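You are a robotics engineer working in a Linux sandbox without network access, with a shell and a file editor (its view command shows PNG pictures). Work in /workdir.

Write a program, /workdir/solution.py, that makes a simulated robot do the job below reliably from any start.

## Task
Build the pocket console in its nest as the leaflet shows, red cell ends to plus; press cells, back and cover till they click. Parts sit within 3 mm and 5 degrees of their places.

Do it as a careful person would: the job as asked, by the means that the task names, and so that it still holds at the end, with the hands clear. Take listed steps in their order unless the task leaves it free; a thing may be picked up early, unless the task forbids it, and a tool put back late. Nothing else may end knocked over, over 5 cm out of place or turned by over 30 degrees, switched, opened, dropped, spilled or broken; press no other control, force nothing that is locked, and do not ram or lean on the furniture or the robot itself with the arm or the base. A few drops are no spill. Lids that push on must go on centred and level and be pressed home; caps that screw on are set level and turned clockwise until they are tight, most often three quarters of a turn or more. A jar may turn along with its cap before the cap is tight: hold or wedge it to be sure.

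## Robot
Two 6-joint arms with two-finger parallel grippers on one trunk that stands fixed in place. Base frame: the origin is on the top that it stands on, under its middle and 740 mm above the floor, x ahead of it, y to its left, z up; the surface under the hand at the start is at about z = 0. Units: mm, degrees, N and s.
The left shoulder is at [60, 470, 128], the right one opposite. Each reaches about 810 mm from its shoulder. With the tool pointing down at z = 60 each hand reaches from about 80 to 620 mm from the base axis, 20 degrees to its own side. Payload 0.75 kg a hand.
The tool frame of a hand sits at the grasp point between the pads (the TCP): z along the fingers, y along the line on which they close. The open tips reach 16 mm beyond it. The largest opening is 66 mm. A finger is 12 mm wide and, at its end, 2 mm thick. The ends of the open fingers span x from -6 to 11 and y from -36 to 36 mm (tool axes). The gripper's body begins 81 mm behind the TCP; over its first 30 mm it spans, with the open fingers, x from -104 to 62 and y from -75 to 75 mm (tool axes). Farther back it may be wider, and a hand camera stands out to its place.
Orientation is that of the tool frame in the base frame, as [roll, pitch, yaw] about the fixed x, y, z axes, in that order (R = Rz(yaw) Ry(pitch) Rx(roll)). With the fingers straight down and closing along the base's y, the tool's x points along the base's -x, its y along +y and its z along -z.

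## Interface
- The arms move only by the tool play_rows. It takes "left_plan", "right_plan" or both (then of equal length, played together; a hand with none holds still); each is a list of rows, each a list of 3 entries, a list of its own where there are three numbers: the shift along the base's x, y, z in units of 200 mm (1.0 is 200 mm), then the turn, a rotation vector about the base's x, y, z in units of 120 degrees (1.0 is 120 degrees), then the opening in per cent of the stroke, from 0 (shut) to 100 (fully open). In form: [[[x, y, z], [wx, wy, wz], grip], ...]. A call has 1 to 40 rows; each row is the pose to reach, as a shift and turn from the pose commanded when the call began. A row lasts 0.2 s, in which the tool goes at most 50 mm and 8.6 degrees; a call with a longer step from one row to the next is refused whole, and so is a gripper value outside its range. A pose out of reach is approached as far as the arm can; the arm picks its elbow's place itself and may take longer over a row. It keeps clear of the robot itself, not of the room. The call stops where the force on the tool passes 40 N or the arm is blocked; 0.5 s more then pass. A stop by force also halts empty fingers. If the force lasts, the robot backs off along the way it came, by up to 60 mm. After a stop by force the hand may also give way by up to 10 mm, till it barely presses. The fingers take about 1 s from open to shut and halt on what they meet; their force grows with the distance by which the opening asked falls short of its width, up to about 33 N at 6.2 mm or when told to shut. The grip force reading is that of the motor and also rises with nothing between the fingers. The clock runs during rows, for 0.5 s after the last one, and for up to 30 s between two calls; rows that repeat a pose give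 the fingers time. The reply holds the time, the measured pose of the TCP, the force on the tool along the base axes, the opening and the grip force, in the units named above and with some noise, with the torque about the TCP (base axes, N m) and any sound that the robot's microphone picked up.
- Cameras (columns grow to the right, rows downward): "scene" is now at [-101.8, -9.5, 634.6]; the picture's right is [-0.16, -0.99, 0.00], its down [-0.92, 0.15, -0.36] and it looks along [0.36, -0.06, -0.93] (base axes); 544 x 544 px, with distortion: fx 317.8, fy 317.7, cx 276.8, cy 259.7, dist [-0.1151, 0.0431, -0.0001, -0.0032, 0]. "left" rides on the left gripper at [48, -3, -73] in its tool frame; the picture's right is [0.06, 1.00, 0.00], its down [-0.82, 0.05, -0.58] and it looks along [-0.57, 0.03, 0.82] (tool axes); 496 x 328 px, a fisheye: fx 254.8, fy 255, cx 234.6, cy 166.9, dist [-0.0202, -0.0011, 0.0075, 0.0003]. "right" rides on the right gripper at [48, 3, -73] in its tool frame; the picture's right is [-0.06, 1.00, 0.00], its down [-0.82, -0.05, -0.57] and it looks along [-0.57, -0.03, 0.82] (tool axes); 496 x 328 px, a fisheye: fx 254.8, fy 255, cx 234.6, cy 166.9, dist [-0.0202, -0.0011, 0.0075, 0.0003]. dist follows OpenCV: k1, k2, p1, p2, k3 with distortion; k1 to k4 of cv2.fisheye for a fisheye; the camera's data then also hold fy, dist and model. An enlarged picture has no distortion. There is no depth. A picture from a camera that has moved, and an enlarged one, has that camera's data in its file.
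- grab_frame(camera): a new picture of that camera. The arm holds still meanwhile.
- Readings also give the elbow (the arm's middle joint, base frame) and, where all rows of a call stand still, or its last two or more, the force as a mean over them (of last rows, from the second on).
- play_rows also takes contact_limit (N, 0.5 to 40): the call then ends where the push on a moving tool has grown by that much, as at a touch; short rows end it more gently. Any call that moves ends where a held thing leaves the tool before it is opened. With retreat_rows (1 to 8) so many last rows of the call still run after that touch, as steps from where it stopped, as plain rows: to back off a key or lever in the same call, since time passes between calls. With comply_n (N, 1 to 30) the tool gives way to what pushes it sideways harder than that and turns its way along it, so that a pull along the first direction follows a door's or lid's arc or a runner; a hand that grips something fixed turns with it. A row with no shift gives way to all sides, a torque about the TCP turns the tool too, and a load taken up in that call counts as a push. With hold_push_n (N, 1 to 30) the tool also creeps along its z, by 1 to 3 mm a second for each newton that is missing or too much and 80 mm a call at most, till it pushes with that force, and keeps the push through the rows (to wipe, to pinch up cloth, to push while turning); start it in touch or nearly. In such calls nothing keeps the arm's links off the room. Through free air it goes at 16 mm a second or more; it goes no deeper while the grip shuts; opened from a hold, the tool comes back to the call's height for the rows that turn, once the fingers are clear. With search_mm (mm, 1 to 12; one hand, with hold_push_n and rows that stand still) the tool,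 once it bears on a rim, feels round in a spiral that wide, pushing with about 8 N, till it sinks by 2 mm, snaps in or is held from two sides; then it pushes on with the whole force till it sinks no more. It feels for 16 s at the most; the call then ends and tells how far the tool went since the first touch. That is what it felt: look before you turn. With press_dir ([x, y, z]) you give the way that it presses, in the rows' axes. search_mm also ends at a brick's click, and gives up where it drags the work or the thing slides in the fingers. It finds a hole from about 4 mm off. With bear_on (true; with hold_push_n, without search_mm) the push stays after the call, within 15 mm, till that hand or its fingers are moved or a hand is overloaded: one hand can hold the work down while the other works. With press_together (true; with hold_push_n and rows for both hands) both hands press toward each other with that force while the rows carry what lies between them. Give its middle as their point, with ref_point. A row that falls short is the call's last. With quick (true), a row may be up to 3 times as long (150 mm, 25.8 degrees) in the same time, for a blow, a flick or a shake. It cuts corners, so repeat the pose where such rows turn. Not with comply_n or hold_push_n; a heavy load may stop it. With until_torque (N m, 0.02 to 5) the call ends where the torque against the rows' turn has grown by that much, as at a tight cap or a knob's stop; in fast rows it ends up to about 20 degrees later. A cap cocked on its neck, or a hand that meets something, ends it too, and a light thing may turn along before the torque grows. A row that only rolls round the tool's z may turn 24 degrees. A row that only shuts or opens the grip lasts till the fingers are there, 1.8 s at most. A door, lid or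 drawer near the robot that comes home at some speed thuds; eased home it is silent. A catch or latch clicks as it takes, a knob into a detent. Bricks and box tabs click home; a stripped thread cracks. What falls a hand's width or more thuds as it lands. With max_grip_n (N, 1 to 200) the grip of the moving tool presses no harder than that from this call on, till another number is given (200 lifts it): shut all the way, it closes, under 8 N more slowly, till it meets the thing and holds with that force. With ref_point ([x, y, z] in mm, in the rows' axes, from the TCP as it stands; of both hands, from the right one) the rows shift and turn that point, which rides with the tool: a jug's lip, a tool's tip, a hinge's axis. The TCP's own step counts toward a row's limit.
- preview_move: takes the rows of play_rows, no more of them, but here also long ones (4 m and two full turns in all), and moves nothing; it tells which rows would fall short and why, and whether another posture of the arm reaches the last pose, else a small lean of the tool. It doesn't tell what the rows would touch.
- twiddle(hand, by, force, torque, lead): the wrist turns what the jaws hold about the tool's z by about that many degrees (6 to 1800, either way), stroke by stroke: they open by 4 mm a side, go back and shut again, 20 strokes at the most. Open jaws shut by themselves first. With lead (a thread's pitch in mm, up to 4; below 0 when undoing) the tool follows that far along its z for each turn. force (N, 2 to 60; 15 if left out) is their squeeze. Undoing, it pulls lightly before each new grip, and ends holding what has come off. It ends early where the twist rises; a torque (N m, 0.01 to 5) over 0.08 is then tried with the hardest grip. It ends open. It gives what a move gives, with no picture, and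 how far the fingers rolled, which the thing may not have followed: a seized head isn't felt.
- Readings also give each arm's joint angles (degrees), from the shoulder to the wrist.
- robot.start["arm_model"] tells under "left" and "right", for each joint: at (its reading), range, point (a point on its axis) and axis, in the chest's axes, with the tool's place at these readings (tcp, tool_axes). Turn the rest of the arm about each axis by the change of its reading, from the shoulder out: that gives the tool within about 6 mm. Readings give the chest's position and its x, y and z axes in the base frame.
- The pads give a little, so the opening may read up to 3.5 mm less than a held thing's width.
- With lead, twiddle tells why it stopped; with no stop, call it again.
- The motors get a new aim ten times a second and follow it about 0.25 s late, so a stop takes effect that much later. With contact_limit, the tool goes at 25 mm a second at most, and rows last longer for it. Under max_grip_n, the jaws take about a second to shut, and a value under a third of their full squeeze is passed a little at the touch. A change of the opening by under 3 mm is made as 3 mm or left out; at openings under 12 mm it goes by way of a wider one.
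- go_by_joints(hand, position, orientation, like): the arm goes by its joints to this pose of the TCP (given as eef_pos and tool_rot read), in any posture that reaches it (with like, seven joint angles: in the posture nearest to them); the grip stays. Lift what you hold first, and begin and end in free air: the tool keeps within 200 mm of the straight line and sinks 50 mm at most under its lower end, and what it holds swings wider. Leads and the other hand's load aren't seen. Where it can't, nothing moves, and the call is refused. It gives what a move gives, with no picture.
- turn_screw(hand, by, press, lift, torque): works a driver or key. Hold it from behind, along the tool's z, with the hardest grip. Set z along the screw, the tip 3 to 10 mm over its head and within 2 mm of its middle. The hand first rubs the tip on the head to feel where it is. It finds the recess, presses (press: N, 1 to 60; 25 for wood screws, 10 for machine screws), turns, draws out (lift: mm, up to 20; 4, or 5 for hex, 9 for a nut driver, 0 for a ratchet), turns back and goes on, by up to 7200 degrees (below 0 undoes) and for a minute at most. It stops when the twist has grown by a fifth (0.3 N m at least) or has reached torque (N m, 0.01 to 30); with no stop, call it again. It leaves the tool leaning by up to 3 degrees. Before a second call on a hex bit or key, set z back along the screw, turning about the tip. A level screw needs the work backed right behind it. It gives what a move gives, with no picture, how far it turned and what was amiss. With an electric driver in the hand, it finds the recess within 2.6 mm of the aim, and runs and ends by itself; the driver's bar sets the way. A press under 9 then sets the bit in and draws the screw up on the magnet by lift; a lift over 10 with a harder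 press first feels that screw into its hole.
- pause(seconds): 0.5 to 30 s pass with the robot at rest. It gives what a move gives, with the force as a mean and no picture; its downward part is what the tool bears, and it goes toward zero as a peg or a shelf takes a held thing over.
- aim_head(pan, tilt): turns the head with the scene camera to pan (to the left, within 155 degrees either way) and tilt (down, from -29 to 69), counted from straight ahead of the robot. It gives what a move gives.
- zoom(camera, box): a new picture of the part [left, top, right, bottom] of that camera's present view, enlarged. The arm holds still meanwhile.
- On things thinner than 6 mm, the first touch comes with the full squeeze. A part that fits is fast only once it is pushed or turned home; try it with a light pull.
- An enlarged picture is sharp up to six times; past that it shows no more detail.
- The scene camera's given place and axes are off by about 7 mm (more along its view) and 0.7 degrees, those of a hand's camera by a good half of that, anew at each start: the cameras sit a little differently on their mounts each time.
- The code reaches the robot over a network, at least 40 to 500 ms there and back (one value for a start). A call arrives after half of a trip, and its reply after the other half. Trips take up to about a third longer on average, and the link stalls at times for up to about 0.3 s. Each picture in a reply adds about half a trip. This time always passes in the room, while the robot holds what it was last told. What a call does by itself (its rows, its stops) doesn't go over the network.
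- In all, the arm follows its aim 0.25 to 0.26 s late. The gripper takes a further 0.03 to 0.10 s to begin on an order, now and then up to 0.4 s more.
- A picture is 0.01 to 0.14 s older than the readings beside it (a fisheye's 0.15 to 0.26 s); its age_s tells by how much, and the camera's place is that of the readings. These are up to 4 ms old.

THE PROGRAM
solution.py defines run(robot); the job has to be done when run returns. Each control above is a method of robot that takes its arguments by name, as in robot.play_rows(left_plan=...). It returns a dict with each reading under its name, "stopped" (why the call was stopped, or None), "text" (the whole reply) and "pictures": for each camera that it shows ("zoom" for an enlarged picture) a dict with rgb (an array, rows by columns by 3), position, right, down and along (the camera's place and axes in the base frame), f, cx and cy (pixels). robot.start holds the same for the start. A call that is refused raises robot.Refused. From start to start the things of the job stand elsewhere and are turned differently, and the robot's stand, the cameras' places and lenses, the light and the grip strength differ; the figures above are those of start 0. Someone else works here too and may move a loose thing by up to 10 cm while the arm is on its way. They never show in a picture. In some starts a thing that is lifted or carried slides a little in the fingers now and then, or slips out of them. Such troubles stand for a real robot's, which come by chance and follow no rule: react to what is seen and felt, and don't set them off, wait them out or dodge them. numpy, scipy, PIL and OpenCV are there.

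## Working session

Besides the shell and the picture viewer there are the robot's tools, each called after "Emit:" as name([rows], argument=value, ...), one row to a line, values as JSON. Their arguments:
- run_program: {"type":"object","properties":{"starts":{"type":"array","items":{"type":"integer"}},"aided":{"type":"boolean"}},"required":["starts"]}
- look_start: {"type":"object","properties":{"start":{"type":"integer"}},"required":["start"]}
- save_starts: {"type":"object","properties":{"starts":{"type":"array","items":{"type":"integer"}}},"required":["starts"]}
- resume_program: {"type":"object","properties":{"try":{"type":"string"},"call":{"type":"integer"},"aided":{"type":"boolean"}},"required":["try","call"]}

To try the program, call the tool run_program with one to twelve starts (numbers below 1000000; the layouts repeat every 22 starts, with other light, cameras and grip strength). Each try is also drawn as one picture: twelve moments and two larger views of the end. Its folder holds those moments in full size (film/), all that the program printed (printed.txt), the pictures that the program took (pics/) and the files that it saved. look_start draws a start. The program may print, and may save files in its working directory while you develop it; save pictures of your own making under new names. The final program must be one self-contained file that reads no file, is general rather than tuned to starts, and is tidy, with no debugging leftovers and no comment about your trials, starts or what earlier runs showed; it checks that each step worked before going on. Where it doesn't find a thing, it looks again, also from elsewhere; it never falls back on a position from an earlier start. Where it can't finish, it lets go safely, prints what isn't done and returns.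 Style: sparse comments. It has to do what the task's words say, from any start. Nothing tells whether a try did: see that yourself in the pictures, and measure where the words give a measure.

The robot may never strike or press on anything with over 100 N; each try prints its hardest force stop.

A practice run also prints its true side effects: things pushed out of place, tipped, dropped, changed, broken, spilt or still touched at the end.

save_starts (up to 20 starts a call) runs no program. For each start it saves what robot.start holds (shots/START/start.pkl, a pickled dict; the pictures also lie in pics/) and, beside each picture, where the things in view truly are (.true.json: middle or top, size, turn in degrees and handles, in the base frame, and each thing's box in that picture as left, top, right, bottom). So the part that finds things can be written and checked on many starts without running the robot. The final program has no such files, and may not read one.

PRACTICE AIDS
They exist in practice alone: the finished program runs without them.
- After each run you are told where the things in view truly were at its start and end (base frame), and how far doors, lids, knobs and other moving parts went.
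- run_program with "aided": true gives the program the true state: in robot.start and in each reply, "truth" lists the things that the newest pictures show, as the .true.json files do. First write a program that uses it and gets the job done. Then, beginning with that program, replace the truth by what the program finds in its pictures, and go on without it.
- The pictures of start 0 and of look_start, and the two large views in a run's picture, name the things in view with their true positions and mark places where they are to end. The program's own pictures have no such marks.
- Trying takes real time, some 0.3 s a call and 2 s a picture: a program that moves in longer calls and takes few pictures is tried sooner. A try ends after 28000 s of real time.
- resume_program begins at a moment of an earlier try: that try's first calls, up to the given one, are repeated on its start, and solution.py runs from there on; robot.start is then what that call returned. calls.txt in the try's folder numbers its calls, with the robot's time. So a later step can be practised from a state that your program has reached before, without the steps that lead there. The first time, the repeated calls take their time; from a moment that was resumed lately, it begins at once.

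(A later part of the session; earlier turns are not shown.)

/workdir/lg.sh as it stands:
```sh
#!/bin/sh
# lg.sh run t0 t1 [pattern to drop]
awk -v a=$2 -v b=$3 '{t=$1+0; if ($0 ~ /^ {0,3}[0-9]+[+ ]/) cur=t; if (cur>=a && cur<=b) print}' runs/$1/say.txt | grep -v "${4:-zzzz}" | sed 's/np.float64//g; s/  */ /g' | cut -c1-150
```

Emit:
run_program(starts=[47,49,52,53,58,59,60,61,62,63,66,68])

```text
start 47: the program ran to its end; ended at 2014 s after 1363 calls; force stops 0; side effects: none; picture: runs/027_start47/film.png
truly, at the start (base frame, mm): screen module middle [195.0, -216.0, 14.0], turned -89.0 degrees; small speaker middle [110.0, -347.0, 8.0], turned 47.0 degrees; cross keycap middle [199.0, -276.0, 16.0], turned -89.0 degrees; round orange keycap middle [85.0, -186.0, 10.0], turned 4.0 degrees; round teal keycap middle [190.0, -160.0, 6.0], turned -10.0 degrees; shoulder keycap middle [93.0, -231.0, 15.0], turned -89.0 degrees; shoulder keycap middle [95.0, -295.0, 15.0], turned -89.0 degrees; round contact pad middle [200.0, -322.0, 13.0], turned -89.0 degrees; oval contact pad middle [144.0, -321.0, 13.0], turned -89.0 degrees; console main board middle [158.0, 196.0, 20.0], turned -83.0 degrees; small cell middle [107.0, 143.0, 14.0], turned -83.0 degrees; small cell middle [75.0, 139.0, 14.0], turned -83.0 degrees; console back middle [232.0, 206.0, 12.0], turned -83.0 degrees; battery cover middle [79.0, 232.0, 15.0], turned -83.0 degrees; pocket console leaflet middle [430.0, 23.0, 133.0], turned -85.0 degrees; console face middle [170.0, -30.0, 29.0], turned -90.0 degrees
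truly, at the end (base frame, mm): console back middle [170.0, -29.0, 40.0], turned -90.0 degrees; battery cover middle [170.0, -29.0, 50.0], turned -90.0 degrees; key tray middle [144.0, -264.0, 15.0], turned -88.0 degrees; board tray middle [156.0, 196.0, 15.0], turned -83.0 degrees; yellow cloth middle [289.0, 487.0, 16.0], its own corners [[265.0, 555.0, 1.0], [214.0, 472.0, 1.0], [344.0, 367.0, 1.0], [384.0, 545.0, 1.0]], 34% lying open; orange t-shirt middle [299.0, -530.0, 30.0], its own corners (two of the hem, then the upper outer ends) [[221.0, -509.0, 2.0], [288.0, -559.0, 5.0], [286.0, -615.0, 1.0], [243.0, -441.0, 1.0]], the middle of its top edge [396.0, -555.0, 9.0], 18% lying open; console face middle [170.0, -29.0, 29.0], turned -90.0 degrees; assembly nest middle [170.0, -30.0, 13.0], turned -90.0 degrees; teal handheld middle [220.0, 660.0, 9.0], turned 0.0 degrees; pocket console leaflet middle [430.0, 23.0, 133.0], turned -85.0 degrees; brown mailer right inner wall middle [76.0, 719.0, 2.0], turned to 0.0 degrees (shut 90.0, open 0.0)
truly, parts that move: brown mailer right inner wall turns from 90 (shut) to 0 (open) degrees: 0 at the start, 0 to 0 on the way, 0 at the end

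start 49: the program ran to its end; ended at 1516 s after 1295 calls; force stops 0; side effects: none; picture: runs/027_start49/film.png
truly, at the start (base frame, mm): screen module middle [189.0, -221.0, 14.0], turned -90.0 degrees; small speaker middle [170.0, -167.0, 9.0], turned -175.0 degrees; cross keycap middle [191.0, -281.0, 16.0], turned -90.0 degrees; round orange keycap middle [224.0, -163.0, 6.0], turned 91.0 degrees; round teal keycap middle [70.0, -345.0, 10.0], turned -14.0 degrees; shoulder keycap middle [86.0, -233.0, 15.0], turned -90.0 degrees; shoulder keycap middle [86.0, -297.0, 15.0], turned -90.0 degrees; round contact pad middle [191.0, -327.0, 13.0], turned -90.0 degrees; oval contact pad middle [135.0, -325.0, 13.0], turned -90.0 degrees; console main board middle [157.0, 199.0, 20.0], turned -90.0 degrees; small cell middle [99.0, 152.0, 14.0], turned -90.0 degrees; small cell middle [67.0, 152.0, 14.0], turned -90.0 degrees; console back middle [231.0, 199.0, 12.0], turned -90.0 degrees; battery cover middle [82.0, 244.0, 15.0], turned -90.0 degrees; pocket console leaflet middle [430.0, -27.0, 133.0], turned -87.0 degrees; console face middle [170.0, -30.0, 29.0], turned -90.0 degrees
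truly, at the end (base frame, mm): console back middle [170.0, -30.0, 40.0], turned -91.0 degrees; battery cover middle [170.0, -30.0, 50.0], turned -90.0 degrees; key tray middle [137.0, -268.0, 15.0], turned -90.0 degrees; board tray middle [155.0, 199.0, 15.0], turned -90.0 degrees; yellow cloth middle [289.0, 487.0, 16.0], its own corners [[265.0, 555.0, 1.0], [214.0, 472.0, 1.0], [344.0, 367.0, 1.0], [384.0, 545.0, 1.0]], 34% lying open; orange t-shirt middle [299.0, -530.0, 30.0], its own corners (two of the hem, then the upper outer ends) [[221.0, -509.0, 2.0], [288.0, -559.0, 5.0], [286.0, -615.0, 1.0], [243.0, -441.0, 1.0]], the middle of its top edge [396.0, -555.0, 9.0], 18% lying open; console face middle [170.0, -30.0, 29.0], turned -91.0 degrees; assembly nest middle [170.0, -30.0, 13.0], turned -90.0 degrees; teal handheld middle [220.0, 660.0, 9.0], turned 0.0 degrees; pocket console leaflet middle [430.0, -27.0, 133.0], turned -87.0 degrees

start 52: the program ran to its end; ended at 1651 s after 1306 calls; force stops 0; side effects: none; picture: runs/027_start52/film.png
truly, at the start (base frame, mm): screen module middle [190.0, -220.0, 14.0], turned -91.0 degrees; small speaker middle [125.0, -177.0, 12.0], turned -76.0 degrees; cross keycap middle [121.0, -273.0, 10.0], turned -162.0 degrees; round orange keycap middle [87.0, -180.0, 10.0], turned 112.0 degrees; round teal keycap middle [61.0, -305.0, 10.0], turned -154.0 degrees; shoulder keycap middle [88.0, -230.0, 15.0], turned -91.0 degrees; shoulder keycap middle [87.0, -294.0, 15.0], turned -91.0 degrees; round contact pad middle [191.0, -326.0, 13.0], turned -91.0 degrees; oval contact pad middle [135.0, -323.0, 13.0], turned -91.0 degrees; console main board middle [137.0, 198.0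, 20.0], turned -85.0 degrees; small cell middle [83.0, 147.0, 14.0], turned -85.0 degrees; small cell middle [51.0, 143.0, 14.0], turned -85.0 degrees; console back middle [210.0, 205.0, 12.0], turned -85.0 degrees; battery cover middle [59.0, 237.0, 15.0], turned -85.0 degrees; yellow cloth middle [289.0, 487.0, 16.0], its own corners [[265.0, 555.0, 1.0], [214.0, 472.0, 1.0], [344.0, 367.0, 1.0], [384.0, 545.0, 1.0]], 34% lying open; teal handheld middle [220.0, 660.0, 9.0], turned 0.0 degrees
truly, at the end (base frame, mm): console back middle [170.0, -29.0, 40.0], turned -90.0 degrees; battery cover middle [170.0, -29.0, 50.0], turned -91.0 degrees; key tray middle [138.0, -265.0, 15.0], turned -91.0 degrees; board tray middle [135.0, 198.0, 15.0], turned -85.0 degrees; yellow cloth middle [289.0, 487.0, 16.0], its own corners [[265.0, 555.0, 1.0], [214.0, 472.0, 1.0], [344.0, 367.0, 1.0], [384.0, 545.0, 1.0]], 34% lying open; orange t-shirt middle [299.0, -530.0, 30.0], its own corners (two of the hem, then the upper outer ends) [[221.0, -509.0, 2.0], [288.0, -559.0, 5.0], [286.0, -615.0, 1.0], [243.0, -441.0, 1.0]], the middle of its top edge [396.0, -555.0, 9.0], 18% lying open; pocket console leaflet middle [417.0, -77.0, 133.0], turned -81.0 degrees; console face middle [170.0, -29.0, 29.0], turned -90.0 degrees; assembly nest middle [170.0, -30.0, 13.0], turned -90.0 degrees; teal handheld middle [220.0, 660.0, 9.0], turned 0.0 degrees

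start 53: the program ran to its end; ended at 1418 s after 1248 calls; force stops 0; side effects: none; picture: runs/027_start53/film.png
truly, at the start (base frame, mm): screen module middle [192.0, -219.0, 14.0], turned -90.0 degrees; small speaker middle [132.0, -366.0, 9.0], turned -117.0 degrees; cross keycap middle [194.0, -279.0, 16.0], turned -90.0 degrees; round orange keycap middle [52.0, -204.0, 16.0], turned 30.0 degrees; round teal keycap middle [123.0, -224.0, 10.0], turned 88.0 degrees; shoulder keycap middle [90.0, -231.0, 15.0], turned -90.0 degrees; shoulder keycap middle [90.0, -295.0, 15.0], turned -90.0 degrees; round contact pad middle [194.0, -325.0, 13.0], turned -90.0 degrees; oval contact pad middle [138.0, -323.0, 13.0], turned -90.0 degrees; console main board middle [132.0, 227.0, 20.0], turned -91.0 degrees; small cell middle [73.0, 182.0, 14.0], turned -91.0 degrees; small cell middle [41.0, 182.0, 14.0], turned -91.0 degrees; console back middle [206.0, 226.0, 12.0], turned -91.0 degrees; battery cover middle [58.0, 274.0, 15.0], turned -91.0 degrees; pocket console leaflet middle [430.0, -29.0, 133.0], turned -97.0 degrees; orange t-shirt middle [298.0, -530.0, 30.0], its own corners (two of the hem, then the upper outer ends) [[221.0, -510.0, 2.0], [288.0, -559.0, 5.0], [286.0, -616.0, 1.0], [243.0, -441.0, 1.0]], the middle of its top edge [396.0, -555.0, 9.0], 18% lying open
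truly, at the end (base frame, mm): console back middle [170.0, -30.0, 40.0], turned -90.0 degrees; battery cover middle [170.0, -30.0, 50.0], turned -90.0 degrees; key tray middle [140.0, -265.0, 15.0], turned -90.0 degrees; board tray middle [130.0, 227.0, 15.0], turned -91.0 degrees; yellow cloth middle [290.0, 486.0, 16.0], its own corners [[265.0, 555.0, 1.0], [214.0, 472.0, 1.0], [344.0, 367.0, 1.0], [384.0, 545.0, 1.0]], 34% lying open; orange t-shirt middle [298.0, -530.0, 30.0], its own corners (two of the hem, then the upper outer ends) [[221.0, -510.0, 2.0], [288.0, -559.0, 5.0], [286.0, -616.0, 1.0], [243.0, -441.0, 1.0]], the middle of its top edge [396.0, -555.0, 9.0], 18% lying open; console face middle [170.0, -30.0, 29.0], turned -90.0 degrees; assembly nest middle [170.0, -30.0, 13.0], turned -90.0 degrees; teal handheld middle [220.0, 660.0, 9.0], turned 0.0 degrees; pocket console leaflet middle [430.0, -29.0, 133.0], turned -97.0 degrees

start 58: the program ran to its end; ended at 2140 s after 1429 calls; force stops 0; side effects: none; picture: runs/027_start58/film.png
truly, at the start (base frame, mm): screen module middle [192.0, -219.0, 14.0], turned -90.0 degrees; small speaker middle [141.0, -282.0, 14.0], turned -88.0 degrees; cross keycap middle [77.0, -186.0, 10.0], turned -63.0 degrees; round orange keycap middle [61.0, -337.0, 10.0], turned 176.0 degrees; round teal keycap middle [44.0, -250.0, 6.0], turned -85.0 degrees; shoulder keycap middle [90.0, -231.0, 15.0], turned -90.0 degrees; shoulder keycap middle [90.0, -295.0, 15.0], turned -90.0 degrees; round contact pad middle [194.0, -325.0, 13.0], turned -90.0 degrees; oval contact pad middle [138.0, -323.0, 13.0], turned -90.0 degrees; console main board middle [147.0, 205.0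, 20.0], turned -103.0 degrees; small cell middle [80.0, 173.0, 14.0], turned -103.0 degrees; small cell middle [49.0, 180.0, 14.0], turned -103.0 degrees; console back middle [219.0, 189.0, 12.0], turned -103.0 degrees; battery cover middle [85.0, 266.0, 15.0], turned -103.0 degrees; orange t-shirt middle [298.0, -530.0, 30.0], its own corners (two of the hem, then the upper outer ends) [[221.0, -510.0, 2.0], [288.0, -559.0, 5.0], [286.0, -616.0, 1.0], [243.0, -441.0, 1.0]], the middle of its top edge [396.0, -555.0, 9.0], 18% lying open; yellow cloth middle [290.0, 486.0, 16.0], its own corners [[265.0, 555.0, 1.0], [214.0, 472.0, 1.0], [344.0, 367.0, 1.0], [384.0, 545.0, 1.0]], 34% lying open
truly, at the end (base frame, mm): console back middle [170.0, -29.0, 40.0], turned -90.0 degrees; battery cover middle [170.0, -29.0, 50.0], turned -90.0 degrees; key tray middle [140.0, -265.0, 15.0], turned -90.0 degrees; board tray middle [145.0, 205.0, 15.0], turned -103.0 degrees; yellow cloth middle [290.0, 486.0, 16.0], its own corners [[265.0, 555.0, 1.0], [214.0, 472.0, 1.0], [344.0, 367.0, 1.0], [384.0, 545.0, 1.0]], 34% lying open; orange t-shirt middle [298.0, -530.0, 30.0], its own corners (two of the hem, then the upper outer ends) [[221.0, -510.0, 2.0], [288.0, -559.0, 5.0], [286.0, -616.0, 1.0], [243.0, -441.0, 1.0]], the middle of its top edge [396.0, -555.0, 9.0], 18% lying open; console face middle [170.0, -29.0, 29.0], turned -90.0 degrees; assembly nest middle [170.0, -30.0, 13.0], turned -90.0 degrees; teal handheld middle [220.0, 660.0, 9.0], turned 0.0 degrees; pocket console leaflet middle [416.0, 22.0, 133.0], turned -93.0 degrees

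start 59: the program ran to its end; ended at 1689 s after 1306 calls; force stops 0; side effects: none; picture: runs/027_start59/film.png
truly, at the start (base frame, mm): screen module middle [192.0, -219.0, 14.0], turned -90.0 degrees; small speaker middle [31.0, -193.0, 4.0], turned 9.0 degrees; cross keycap middle [194.0, -279.0, 16.0], turned -90.0 degrees; round orange keycap middle [161.0, -278.0, 10.0], turned 27.0 degrees; round teal keycap middle [133.0, -179.0, 10.0], turned -44.0 degrees; shoulder keycap middle [90.0, -231.0, 15.0], turned -90.0 degrees; shoulder keycap middle [90.0, -295.0, 15.0], turned -90.0 degrees; round contact pad middle [194.0, -325.0, 13.0], turned -90.0 degrees; oval contact pad middle [138.0, -323.0, 13.0], turned -90.0 degrees; console main board middle [131.0, 191.0, 20.0], turned -85.0 degrees; small cell middle [77.0, 140.0, 14.0], turned -85.0 degrees; small cell middle [45.0, 138.0, 14.0], turned -85.0 degrees; console back middle [204.0, 197.0, 12.0], turned -85.0 degrees; battery cover middle [53.0, 231.0, 15.0], turned -85.0 degrees; yellow cloth middle [289.0, 487.0, 16.0], its own corners [[265.0, 555.0, 1.0], [214.0, 472.0, 1.0], [344.0, 367.0, 1.0], [384.0, 545.0, 1.0]], 34% lying open; orange t-shirt middle [299.0, -530.0, 30.0], its own corners (two of the hem, then the upper outer ends) [[221.0, -509.0, 2.0], [288.0, -559.0, 5.0], [286.0, -615.0, 1.0], [243.0, -441.0, 1.0]], the middle of its top edge [396.0, -555.0, 9.0], 18% lying open
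truly, at the end (base frame, mm): console back middle [170.0, -30.0, 40.0], turned -90.0 degrees; battery cover middle [170.0, -30.0, 50.0], turned -90.0 degrees; key tray middle [141.0, -266.0, 15.0], turned -90.0 degrees; board tray middle [129.0, 191.0, 15.0], turned -85.0 degrees; yellow cloth middle [289.0, 487.0, 16.0], its own corners [[265.0, 555.0, 1.0], [214.0, 472.0, 1.0], [344.0, 367.0, 1.0], [384.0, 545.0, 1.0]], 34% lying open; orange t-shirt middle [299.0, -530.0, 30.0], its own corners (two of the hem, then the upper outer ends) [[221.0, -509.0, 2.0], [288.0, -559.0, 5.0], [286.0, -615.0, 1.0], [243.0, -441.0, 1.0]], the middle of its top edge [396.0, -555.0, 9.0], 18% lying open; pocket console leaflet middle [419.0, -68.0, 133.0], turned -79.0 degrees; console face middle [170.0, -30.0, 29.0], turned -90.0 degrees; assembly nest middle [170.0, -30.0, 13.0], turned -90.0 degrees; teal handheld middle [220.0, 660.0, 9.0], turned 0.0 degrees

start 60: the program ran to its end; ended at 1879 s after 1346 calls; force stops 0; side effects: none; picture: runs/027_start60/film.png
truly, at the start (base frame, mm): screen module middle [192.0, -219.0, 14.0], turned -90.0 degrees; small speaker middle [178.0, -164.0, 9.0], turned -179.0 degrees; cross keycap middle [194.0, -279.0, 16.0], turned -90.0 degrees; round orange keycap middle [154.0, -277.0, 10.0], turned 1.0 degrees; round teal keycap middle [69.0, -349.0, 10.0], turned -104.0 degrees; shoulder keycap middle [90.0, -231.0, 15.0], turned -90.0 degrees; shoulder keycap middle [90.0, -295.0, 15.0], turned -90.0 degrees; round contact pad middle [194.0, -325.0, 13.0], turned -90.0 degrees; oval contact pad middle [138.0, -323.0, 13.0], turned -90.0 degrees; console main board middle [137.0, 250.0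, 20.0], turned -72.0 degrees; small cell middle [96.0, 188.0, 14.0], turned -72.0 degrees; small cell middle [66.0, 178.0, 14.0], turned -72.0 degrees; console back middle [207.0, 273.0, 12.0], turned -72.0 degrees; battery cover middle [52.0, 270.0, 15.0], turned -72.0 degrees; pocket console leaflet middle [423.0, -100.0, 133.0], turned -85.0 degrees; console face middle [170.0, -30.0, 29.0], turned -90.0 degrees
truly, at the end (base frame, mm): console back middle [170.0, -29.0, 40.0], turned -90.0 degrees; battery cover middle [170.0, -29.0, 50.0], turned -90.0 degrees; key tray middle [140.0, -265.0, 15.0], turned -90.0 degrees; board tray middle [135.0, 249.0, 15.0], turned -72.0 degrees; yellow cloth middle [289.0, 487.0, 16.0], its own corners [[265.0, 555.0, 1.0], [214.0, 472.0, 1.0], [344.0, 367.0, 1.0], [384.0, 545.0, 1.0]], 34% lying open; orange t-shirt middle [299.0, -530.0, 30.0], its own corners (two of the hem, then the upper outer ends) [[221.0, -509.0, 2.0], [288.0, -559.0, 5.0], [286.0, -615.0, 1.0], [243.0, -441.0, 1.0]], the middle of its top edge [396.0, -555.0, 9.0], 18% lying open; pocket console leaflet middle [423.0, -100.0, 133.0], turned -85.0 degrees; console face middle [170.0, -29.0, 29.0], turned -90.0 degrees; assembly nest middle [170.0, -30.0, 13.0], turned -90.0 degrees; teal handheld middle [220.0, 660.0, 9.0], turned 0.0 degrees

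start 61: the program ran to its end; ended at 1522 s after 1310 calls; force stops 0; side effects: none; picture: runs/027_start61/film.png
truly, at the start (base frame, mm): screen module middle [192.0, -219.0, 14.0], turned -90.0 degrees; small speaker middle [65.0, -349.0, 11.0], turned -17.0 degrees; cross keycap middle [69.0, -187.0, 10.0], turned 8.0 degrees; round orange keycap middle [188.0, -159.0, 6.0], turned -12.0 degrees; round teal keycap middle [112.0, -185.0, 10.0], turned -180.0 degrees; shoulder keycap middle [90.0, -231.0, 15.0], turned -90.0 degrees; shoulder keycap middle [90.0, -295.0, 15.0], turned -90.0 degrees; round contact pad middle [194.0, -325.0, 13.0], turned -90.0 degrees; oval contact pad middle [138.0, -323.0, 13.0], turned -90.0 degrees; console main board middle [134.0, 199.0, 20.0], turned -100.0 degrees; small cell middle [69.0, 163.0, 14.0], turned -100.0 degrees; small cell middle [38.0, 168.0, 14.0], turned -100.0 degrees; console back middle [207.0, 186.0, 12.0], turned -100.0 degrees; battery cover middle [69.0, 256.0, 15.0], turned -100.0 degrees; pocket console leaflet middle [429.0, -36.0, 133.0], turned -93.0 degrees; console face middle [170.0, -30.0, 29.0], turned -90.0 degrees
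truly, at the end (base frame, mm): console back middle [170.0, -30.0, 40.0], turned -90.0 degrees; battery cover middle [170.0, -30.0, 50.0], turned -89.0 degrees; key tray middle [140.0, -265.0, 15.0], turned -90.0 degrees; board tray middle [132.0, 199.0, 15.0], turned -100.0 degrees; yellow cloth middle [289.0, 487.0, 16.0], its own corners [[265.0, 555.0, 1.0], [214.0, 472.0, 1.0], [344.0, 367.0, 1.0], [384.0, 545.0, 1.0]], 34% lying open; orange t-shirt middle [299.0, -530.0, 30.0], its own corners (two of the hem, then the upper outer ends) [[221.0, -509.0, 2.0], [288.0, -559.0, 5.0], [286.0, -615.0, 1.0], [243.0, -441.0, 1.0]], the middle of its top edge [396.0, -555.0, 9.0], 18% lying open; console face middle [170.0, -30.0, 29.0], turned -90.0 degrees; assembly nest middle [170.0, -30.0, 13.0], turned -90.0 degrees; teal handheld middle [220.0, 660.0, 9.0], turned 0.0 degrees; pocket console leaflet middle [429.0, -36.0, 133.0], turned -93.0 degrees; brown mailer right inner wall middle [76.0, 719.0, 2.0], turned to 0.0 degrees (shut 90.0, open 0.0)
truly, parts that move: brown mailer right inner wall turns from 90 (shut) to 0 (open) degrees: 0 at the start, 0 to 0 on the way, 0 at the end

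start 62: the program ran to its end; ended at 1186 s after 1173 calls; force stops 0; side effects: none; picture: runs/027_start62/film.png
truly, at the start (base frame, mm): screen module middle [192.0, -219.0, 14.0], turned -90.0 degrees; small speaker middle [95.0, -192.0, 8.0], turned -81.0 degrees; cross keycap middle [194.0, -279.0, 16.0], turned -90.0 degrees; round orange keycap middle [174.0, -162.0, 6.0], turned 36.0 degrees; round teal keycap middle [58.0, -161.0, 6.0], turned 140.0 degrees; shoulder keycap middle [90.0, -231.0, 15.0], turned -90.0 degrees; shoulder keycap middle [90.0, -295.0, 15.0], turned -90.0 degrees; round contact pad middle [194.0, -325.0, 13.0], turned -90.0 degrees; oval contact pad middle [138.0, -323.0, 13.0], turned -90.0 degrees; console main board middle [153.0, 208.0, 20.0], turned -97.0 degrees; small cell middle [90.0, 170.0, 14.0], turned -97.0 degrees; small cell middle [58.0, 174.0, 14.0], turned -97.0 degrees; console back middle [226.0, 199.0, 12.0], turned -97.0 degrees; battery cover middle [85.0, 263.0, 15.0], turned -97.0 degrees; pocket console leaflet middle [419.0, 52.0, 133.0], turned -85.0 degrees; console face middle [170.0, -30.0, 29.0], turned -90.0 degrees
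truly, at the end (base frame, mm): console back middle [170.0, -29.0, 40.0], turned -90.0 degrees; battery cover middle [170.0, -29.0, 50.0], turned -90.0 degrees; key tray middle [140.0, -265.0, 15.0], turned -90.0 degrees; board tray middle [151.0, 208.0, 15.0], turned -97.0 degrees; yellow cloth middle [289.0, 487.0, 16.0], its own corners [[265.0, 555.0, 1.0], [214.0, 472.0, 1.0], [344.0, 367.0, 1.0], [384.0, 545.0, 1.0]], 34% lying open; orange t-shirt middle [299.0, -530.0, 30.0], its own corners (two of the hem, then the upper outer ends) [[221.0, -509.0, 2.0], [288.0, -559.0, 5.0], [286.0, -615.0, 1.0], [243.0, -441.0, 1.0]], the middle of its top edge [396.0, -555.0, 9.0], 18% lying open; console face middle [170.0, -29.0, 29.0], turned -90.0 degrees; assembly nest middle [170.0, -30.0, 13.0], turned -90.0 degrees; pocket console leaflet middle [419.0, 52.0, 133.0], turned -85.0 degrees; teal handheld middle [220.0, 660.0, 9.0], turned 0.0 degrees

start 63: the program ran to its end; ended at 1503 s after 1288 calls; force stops 0; side effects: none; picture: runs/027_start63/film.png
truly, at the start (base frame, mm): screen module middle [192.0, -219.0, 14.0], turned -90.0 degrees; small speaker middle [87.0, -346.0, 8.0], turned -23.0 degrees; cross keycap middle [43.0, -225.0, 11.0], turned -105.0 degrees; round orange keycap middle [86.0, -197.0, 10.0], turned -114.0 degrees; round teal keycap middle [158.0, -223.0, 10.0], turned -116.0 degrees; shoulder keycap middle [90.0, -231.0, 15.0], turned -90.0 degrees; shoulder keycap middle [90.0, -295.0, 15.0], turned -90.0 degrees; round contact pad middle [194.0, -325.0, 13.0], turned -90.0 degrees; oval contact pad middle [138.0, -323.0, 13.0], turned -90.0 degrees; console main board middle [127.0, 195.0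, 20.0], turned -89.0 degrees; small cell middle [70.0, 148.0, 14.0], turned -89.0 degrees; small cell middle [38.0, 147.0, 14.0], turned -89.0 degrees; console back middle [201.0, 197.0, 12.0], turned -89.0 degrees; battery cover middle [52.0, 240.0, 15.0], turned -89.0 degrees; pocket console leaflet middle [420.0, 3.0, 133.0], turned -86.0 degrees; console face middle [170.0, -30.0, 29.0], turned -90.0 degrees
truly, at the end (base frame, mm): console back middle [170.0, -30.0, 40.0], turned -90.0 degrees; battery cover middle [170.0, -30.0, 50.0], turned -90.0 degrees; key tray middle [140.0, -265.0, 15.0], turned -90.0 degrees; board tray middle [125.0, 195.0, 15.0], turned -89.0 degrees; yellow cloth middle [290.0, 486.0, 16.0], its own corners [[265.0, 555.0, 1.0], [214.0, 472.0, 1.0], [344.0, 367.0, 1.0], [384.0, 545.0, 1.0]], 34% lying open; orange t-shirt middle [298.0, -530.0, 30.0], its own corners (two of the hem, then the upper outer ends) [[221.0, -510.0, 2.0], [288.0, -559.0, 5.0], [286.0, -616.0, 1.0], [243.0, -441.0, 1.0]], the middle of its top edge [396.0, -555.0, 9.0], 18% lying open; console face middle [170.0, -30.0, 29.0], turned -90.0 degrees; assembly nest middle [170.0, -30.0, 13.0], turned -90.0 degrees; teal handheld middle [220.0, 660.0, 9.0], turned 0.0 degrees; pocket console leaflet middle [420.0, 3.0, 133.0], turned -86.0 degrees

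start 66: the program ran to its end; ended at 1365 s after 1327 calls; force stops 0; side effects: none; picture: runs/027_start66/film.png
truly, at the start (base frame, mm): screen module middle [192.0, -219.0, 14.0], turned -90.0 degrees; small speaker middle [95.0, -337.0, 8.0], turned 138.0 degrees; cross keycap middle [139.0, -371.0, 8.0], turned -45.0 degrees; round orange keycap middle [59.0, -238.0, 10.0], turned 62.0 degrees; round teal keycap middle [86.0, -182.0, 10.0], turned -112.0 degrees; shoulder keycap middle [90.0, -231.0, 15.0], turned -90.0 degrees; shoulder keycap middle [90.0, -295.0, 15.0], turned -90.0 degrees; round contact pad middle [194.0, -325.0, 13.0], turned -90.0 degrees; oval contact pad middle [138.0, -323.0, 13.0], turned -90.0 degrees; console main board middle [145.0, 195.0, 20.0], turned -94.0 degrees; small cell middle [84.0, 153.0, 14.0], turned -94.0 degrees; small cell middle [52.0, 155.0, 14.0], turned -94.0 degrees; console back middle [219.0, 190.0, 12.0], turned -94.0 degrees; battery cover middle [75.0, 246.0, 15.0], turned -94.0 degrees; yellow cloth middle [289.0, 487.0, 16.0], its own corners [[265.0, 555.0, 1.0], [214.0, 472.0, 1.0], [344.0, 367.0, 1.0], [384.0, 545.0, 1.0]], 34% lying open; teal handheld middle [220.0, 660.0, 9.0], turned 0.0 degrees
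truly, at the end (base frame, mm): console back middle [170.0, -29.0, 40.0], turned -90.0 degrees; battery cover middle [170.0, -29.0, 50.0], turned -90.0 degrees; key tray middle [140.0, -264.0, 15.0], turned -90.0 degrees; board tray middle [144.0, 195.0, 15.0], turned -94.0 degrees; yellow cloth middle [289.0, 487.0, 16.0], its own corners [[265.0, 555.0, 1.0], [214.0, 472.0, 1.0], [344.0, 367.0, 1.0], [384.0, 545.0, 1.0]], 34% lying open; orange t-shirt middle [299.0, -530.0, 30.0], its own corners (two of the hem, then the upper outer ends) [[221.0, -509.0, 2.0], [288.0, -559.0, 5.0], [286.0, -615.0, 1.0], [243.0, -441.0, 1.0]], the middle of its top edge [396.0, -555.0, 9.0], 18% lying open; console face middle [170.0, -29.0, 29.0], turned -90.0 degrees; assembly nest middle [170.0, -30.0, 13.0], turned -90.0 degrees; pocket console leaflet middle [428.0, 59.0, 133.0], turned -94.0 degrees; teal handheld middle [220.0, 660.0, 9.0], turned 0.0 degrees; brown mailer right inner wall middle [76.0, 719.0, 2.0], turned to 0.0 degrees (shut 90.0, open 0.0)
truly, parts that move: brown mailer right inner wall turns from 90 (shut) to 0 (open) degrees: 0 at the start, 0 to 0 on the way, 0 at the end

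start 68: the program ran to its end; ended at 1212 s after 1248 calls; force stops 0; side effects: none; picture: runs/027_start68/film.png
truly, at the start (base frame, mm): screen module middle [192.0, -219.0, 14.0], turned -90.0 degrees; small speaker middle [44.0, -255.0, 9.0], turned -2.0 degrees; cross keycap middle [139.0, -193.0, 13.0], turned -163.0 degrees; round orange keycap middle [59.0, -189.0, 10.0], turned 93.0 degrees; round teal keycap middle [103.0, -349.0, 10.0], turned 98.0 degrees; shoulder keycap middle [90.0, -231.0, 15.0], turned -90.0 degrees; shoulder keycap middle [90.0, -295.0, 15.0], turned -90.0 degrees; round contact pad middle [194.0, -325.0, 13.0], turned -90.0 degrees; oval contact pad middle [138.0, -323.0, 13.0], turned -90.0 degrees; console main board middle [160.0, 186.0, 20.0], turned -92.0 degrees; small cell middle [100.0, 142.0, 14.0], turned -92.0 degrees; small cell middle [68.0, 143.0, 14.0], turned -92.0 degrees; console back middle [234.0, 183.0, 12.0], turned -92.0 degrees; battery cover middle [88.0, 234.0, 15.0], turned -92.0 degrees; pocket console leaflet middle [430.0, -2.0, 133.0], turned -82.0 degrees; console face middle [170.0, -30.0, 29.0], turned -90.0 degrees
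truly, at the end (base frame, mm): console back middle [170.0, -30.0, 40.0], turned -90.0 degrees; battery cover middle [170.0, -30.0, 50.0], turned -90.0 degrees; key tray middle [140.0, -265.0, 15.0], turned -90.0 degrees; board tray middle [158.0, 186.0, 15.0], turned -92.0 degrees; yellow cloth middle [290.0, 486.0, 16.0], its own corners [[265.0, 555.0, 1.0], [214.0, 472.0, 1.0], [344.0, 367.0, 1.0], [384.0, 545.0, 1.0]], 34% lying open; orange t-shirt middle [298.0, -530.0, 30.0], its own corners (two of the hem, then the upper outer ends) [[221.0, -510.0, 2.0], [288.0, -559.0, 5.0], [286.0, -616.0, 1.0], [243.0, -441.0, 1.0]], the middle of its top edge [396.0, -555.0, 9.0], 18% lying open; console face middle [170.0, -30.0, 29.0], turned -90.0 degrees; assembly nest middle [170.0, -30.0, 13.0], turned -90.0 degrees; teal handheld middle [220.0, 660.0, 9.0], turned 0.0 degrees; pocket console leaflet middle [430.0, -2.0, 133.0], turned -82.0 degrees
```

```bash
cd /workdir && ls && ls snap && wc -l src/*.py && cat build.sh && cat exp/e0.py && cat exp/log.py && cat sm.sh
```

```text
_all.py
an1.py
an2.py
an3.py
an4.py
an5.py
an6.py
an7.py
an8.py
an_map.py
ba.py
bench.pkl
bn.py
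board.pkl
bres0.pkl
bres1.pkl
build.sh
carries.pkl
cross_views.pkl
dev.py
dev2.py
e.py
ed.py
exp
face.pkl
face3.pkl
ff.pkl
fing.pkl
hb.py
keys.pkl
kin.pkl
kin1.py
kin2.py
kin3.py
kp.pkl
lg.sh
loose.pkl
m.py
m_board.py
m_board2.py
m_face.py
m_face2.py
m_face3.py
m_fing.py
m_fing2.py
m_fing3.py
m_keys.py
m_keys2.py
m_keys3.py
m_loose.py
m_loose2.py
mkbench.py
mock.py
mock0.txt
mock5.txt
mock8.txt
mockrun
mont.py
o1.txt
o2.txt
pics
runs
selfcol.pkl
shots
sits.py
sm.sh
snap
solution.py
src
start0
t.py
t1.py
t10.py
t11.py
t12.py
t13.py
t14.py
t15.py
t16.py
t17.py
t18.py
t19.py
t2.py
t3.py
t4.py
t5.py
t6.py
t7.py
t8.py
t9.py
tc1.py
tc2.py
tc3.py
tune_cross.py
v
c10
c3
c4
c5
c6
c7
c8
c9
src_0150
    85 src/a_geom.py
    40 src/b_kin.py
    55 src/c_cam.py
   315 src/d_shape.py
    82 src/d_tint.py
   177 src/e_models.py
    91 src/e_pose.py
   427 src/f_arm.py
   297 src/g_bench.py
   114 src/h_parts.py
   138 src/i_plan.py
   295 src/j_job.py
  2116 total
#!/bin/sh
cat src/*.py exp/log.py exp/$1.py > ${2:-solution.py}


import pickle, time
LOG=[]; _P=[]; T00=time.time()
def say(*a):
    _P.append(' '.join(str(np.round(x,2)) if isinstance(x,(float,np.ndarray,np.floating)) else str(x) for x in a)); open('say.txt','a').write(_P[-1]+'\n')
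np.set_printoptions(precision=2,suppress=True,linewidth=200,legacy="1.25")
NPIC=[0]; VIEWS={}; NOW=[0.0]; BENCH=[None]
_pic=Eye.picture
def _picture(self,point=None,radius=0.0):
    v=_pic(self,point,radius); NPIC[0]+=1; v.n=NPIC[0]; v.eye=self.name; v.width=getattr(self,'width',0)
    d={k:x for k,x in v.__dict__.items() if k not in('rgb','own','slopes')}; d['hand']=self.T; d['t']=NOW[0]; d['q']=getattr(self,'q',None)
    d['jpg']=cv2.imencode('.jpg',v.rgb[...,::-1],[cv2.IMWRITE_JPEG_QUALITY,96,cv2.IMWRITE_JPEG_SAMPLING_FACTOR,cv2.IMWRITE_JPEG_SAMPLING_FACTOR_444])[1]
    b=BENCH[0]
    if b: d['world']={t.name:t.T for t in b.fixtures+[p for p in b.parts if b.ground(p) is not None]}
    VIEWS[v.n]=d
    return v
Eye.picture=_picture
_read=Arm.read
_se=Arm.settle
def _settle(self):
    T0=self.T; n0=len(LOG); _se(self); d=gap(T0,self.T)
    if np.linalg.norm(d[:3])>0.35: say('     DRIFT',d,len(LOG)-n0)
Arm.settle=_settle
def _rd(self,reply):
    _read(self,reply); NOW[0]=reply['time']; self.reply=reply
    LOG.append(dict(kind='read',arm=self.name,t=reply['time'],q=self.q.copy(),T=self.T if self in self.calibration.slots else None,cmd=getattr(self,'command',None),w=self.width,opening=getattr(self,'opening',66),f=reply[self.name+'_ft_force'],ff=reply[self.name+'_finger_force'],stopped=reply.get('stopped'),truth=reply.get('truth'),
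       extra={k:v for k,v in reply.items() if not k.startswith(('stops','left','right','chest','head','pictures','text','truth','time','stopped','arm_model'))}))
    if LOG[-1]['extra'] or reply.get('stopped'): say('     EXTRA',LOG[-1]['extra'],reply.get('stopped'))
    for line in reply.get('text','').split('\n'):
        if any(w in line.lower() for w in ('click','sound','thud','heard')): say('     TEXT',line)
Arm.read=_rd
import traceback
def _short(x):
    if isinstance(x,Fit): return f'Fit({x.score:.2f},{int(x.count)})'
    if isinstance(x,(Part,Fixture,Eye)): return x.name
    if isinstance(x,np.ndarray) and x.shape==(4,4): return f'<{x[0,3]:.1f} {x[1,3]:.1f} {x[2,3]:.1f} l{lean(x):.0f}>'
    if isinstance(x,np.ndarray): return str(x) if x.size<7 else '..'
    if isinstance(x,(float,np.floating)): return f'{x:.2f}'
    if isinstance(x,(tuple,list)): return '('+' '.join(_short(y) for y in x[:7])+')'
    if isinstance(x,Grip): return f'grip{x.width}/{x.centre[2]}'
    return str(x)[:40]
DEPTH=[0]
def watch(cls,name,args=True):
    f=getattr(cls,name)
    def g(self,*a,**k):
        t0=NOW[0]; n0=len(LOG); DEPTH[0]+=1; r='?'
        try:
            r=f(self,*a,**k); return r
        except Exception as e: r='!! '+str(e); raise
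        finally:
            DEPTH[0]-=1; calls=sum(l['kind']=='read' for l in LOG[n0:])
            if name=='fit_in': say('     WALL',round(time.time()-T00),'cpu',round(time.process_time())); dump()
            say(f'{t0:4.0f}+{NOW[0]-t0:<3.0f}#{NPIC[0]:<3}'+' '*DEPTH[0]+name,*([_short(x) for x in a[:args if args is not True else 9]] if args else []),f'[{calls}]','->',r if isinstance(r,str) else _short(r),*([self.left(a[0]),gap(self.T,a[0])[3:].round(1)] if isinstance(self,Arm) else []))
            LOG.append(dict(kind='call',name=name,t0=t0,t=NOW[0],n0=n0,a=[x for x in a if isinstance(x,np.ndarray)]))
    setattr(cls,name,g)
for n in ('creep','guide','align'): watch(Arm,n,1)
for n in ('take_stock','study','locate','choose_grasp','resting','pick','set_down','seat','let_go','fit_in','attempt','press','recover','look_round','calibrate'): watch(Builder,n,2)
_lih=Builder.look_in_hand
def _look(self,arm):
    L=arm.load.local.copy(); n0=len(LOG); r=_lih(self,arm); m=shift(*arm.load.shape.middle); say('     in hand',f'#{NPIC[0]}',r,[round(l['score'],2) for l in LOG[n0:] if l['kind']=='fit'],gap(L@m,arm.load.local@m),'at',(arm.load.local@m)[:3,3],'hold z',(arm.hold@m)[2,3],'w',arm.width); return r
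Builder.look_in_hand=_look
_fit=fit
def fit(views,shape,T,*a,**k):
    F=_fit(views,shape,T,*a,**k); b=BENCH[0]
    name=([t.name for t in [b.face,b.keys,b.boards]+b.parts if t.shape is shape] or ['other'])[0] if b else '?'
    LOG.append(dict(kind='fit',name=name,views=[getattr(v,'n',0) for v in views],T0=T,T=F.T,score=F.score,count=F.count,t=NOW[0]))
    return F
_obs=Calibration.observe
def _observe(self,eye,fixture,found):
    c=shift(*apply(inv(found.T),found.centre)); d=gap(fixture.T@c,found.T@c); _obs(self,eye,fixture,found)
    say(f'{NOW[0]:4.0f}    #{NPIC[0]:<3}   obs',eye.name,fixture.name,found.score,int(found.count),d,eye.trim)
Calibration.observe=_observe
_bi=Bench.__init__
def _binit(self,robot):
    _bi(self,robot); BENCH[0]=self
Bench.__init__=_binit
def dump(): pickle.dump(dict(log=LOG,views=VIEWS),open('log.pkl','wb'))
_sits=Builder.inspect
def _s(self,arm,part):
    r=_sits(self,arm,part); F=[l for l in LOG if l['kind']=='fit'][-3:]; goal=part.base.T@part.seat; c=shift(*part.shape.middle); miss=gap(goal@c,part.like(part.T,goal)@c)
    say(f'{NOW[0]:4.0f}    #{NPIC[0]:<3}   SITS',part.name,np.round(r,1),miss.round(1),round(max(f['score'] for f in F),2),'C' if arm.clicked else ''); return r
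Builder.inspect=_s
_push=Arm.push
def _p(self,way):
    T=self.T; _push(self,way); say('     push',gap(T,self.T),'z',self.T[2,3],'f',np.array(self.reply[self.name+'_ft_force']),self.clicked)
Arm.push=_p
_cf=Arm.can_follow
def _c(self,path):
    pm=self.robot.preview_move; box=[]
    class R:
        def preview_move(s,**k): r=pm(**k); box.append(r['text']); return r
    robot,self.robot=self.robot,R()
    try: r=_cf(self,path)
    finally: self.robot=robot
    if not r: say('     ORACLE',len(path),round(min(map(self.leeway,path))),self.posed(q=path[-1])[:3,3].round(),box[0][28:130])
    return r
Arm.can_follow=_c
_mv=Arm.move
def _m(self,*poses):
    _mv(self,*poses); LOG.append(dict(kind='move',arm=self.name,t=NOW[0],miss=gap(poses[-1],self.T),T=poses[-1]))
Arm.move=_m
_run=run
def run(robot):
    try: _run(robot)
    except Exception: say(traceback.format_exc()[-1500:]); print('CRASH')
    finally: dump()
#!/bin/sh
# sm.sh run [t0 t1]: short story of a run
./lg.sh $1 ${2:-0} ${3:-99999} | grep "attempt\|choose_grasp\|SITS\|GAVE\|study\|resting\|TEXT\|Error\|CRASH\|  File" | sed 's/choose_grasp/cg/; s/\[[0-9]*\] -> //; s/right //; s/attempt/att/; s/the left arm was stopped: stopped in row//; s/the right arm was stopped: stopped in row//' | cut -c1-${4:-105}
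```

```bash
cd /workdir && mkdir -p snap/c11 && cp src/*.py snap/c11/ && ls runs | tail -14 && for r in runs/027_*; do echo $r $(wc -l < $r/calls.txt) $(tail -1 $r/calls.txt | cut -c1-80) ; cat $r/printed.txt | head -3; done
```

```text
025_start57
026_start54
027_start47
027_start49
027_start52
027_start53
027_start58
027_start59
027_start60
027_start61
027_start62
027_start63
027_start66
027_start68
runs/027_start47 1363 1363 2013.8 s play_rows
runs/027_start49 1295 1295 1516.3 s play_rows
runs/027_start52 1306 1306 1650.9 s play_rows
runs/027_start53 1248 1248 1418.4 s play_rows
runs/027_start58 1429 1429 2139.5 s play_rows
runs/027_start59 1306 1306 1689.2 s play_rows
runs/027_start60 1346 1346 1878.4 s play_rows
runs/027_start61 1310 1310 1521.8 s play_rows
runs/027_start62 1173 1173 1186.2 s play_rows
runs/027_start63 1288 1288 1503.2 s play_rows
runs/027_start66 1327 1327 1364.6 s play_rows
runs/027_start68 1248 1248 1212.5 s play_rows
```

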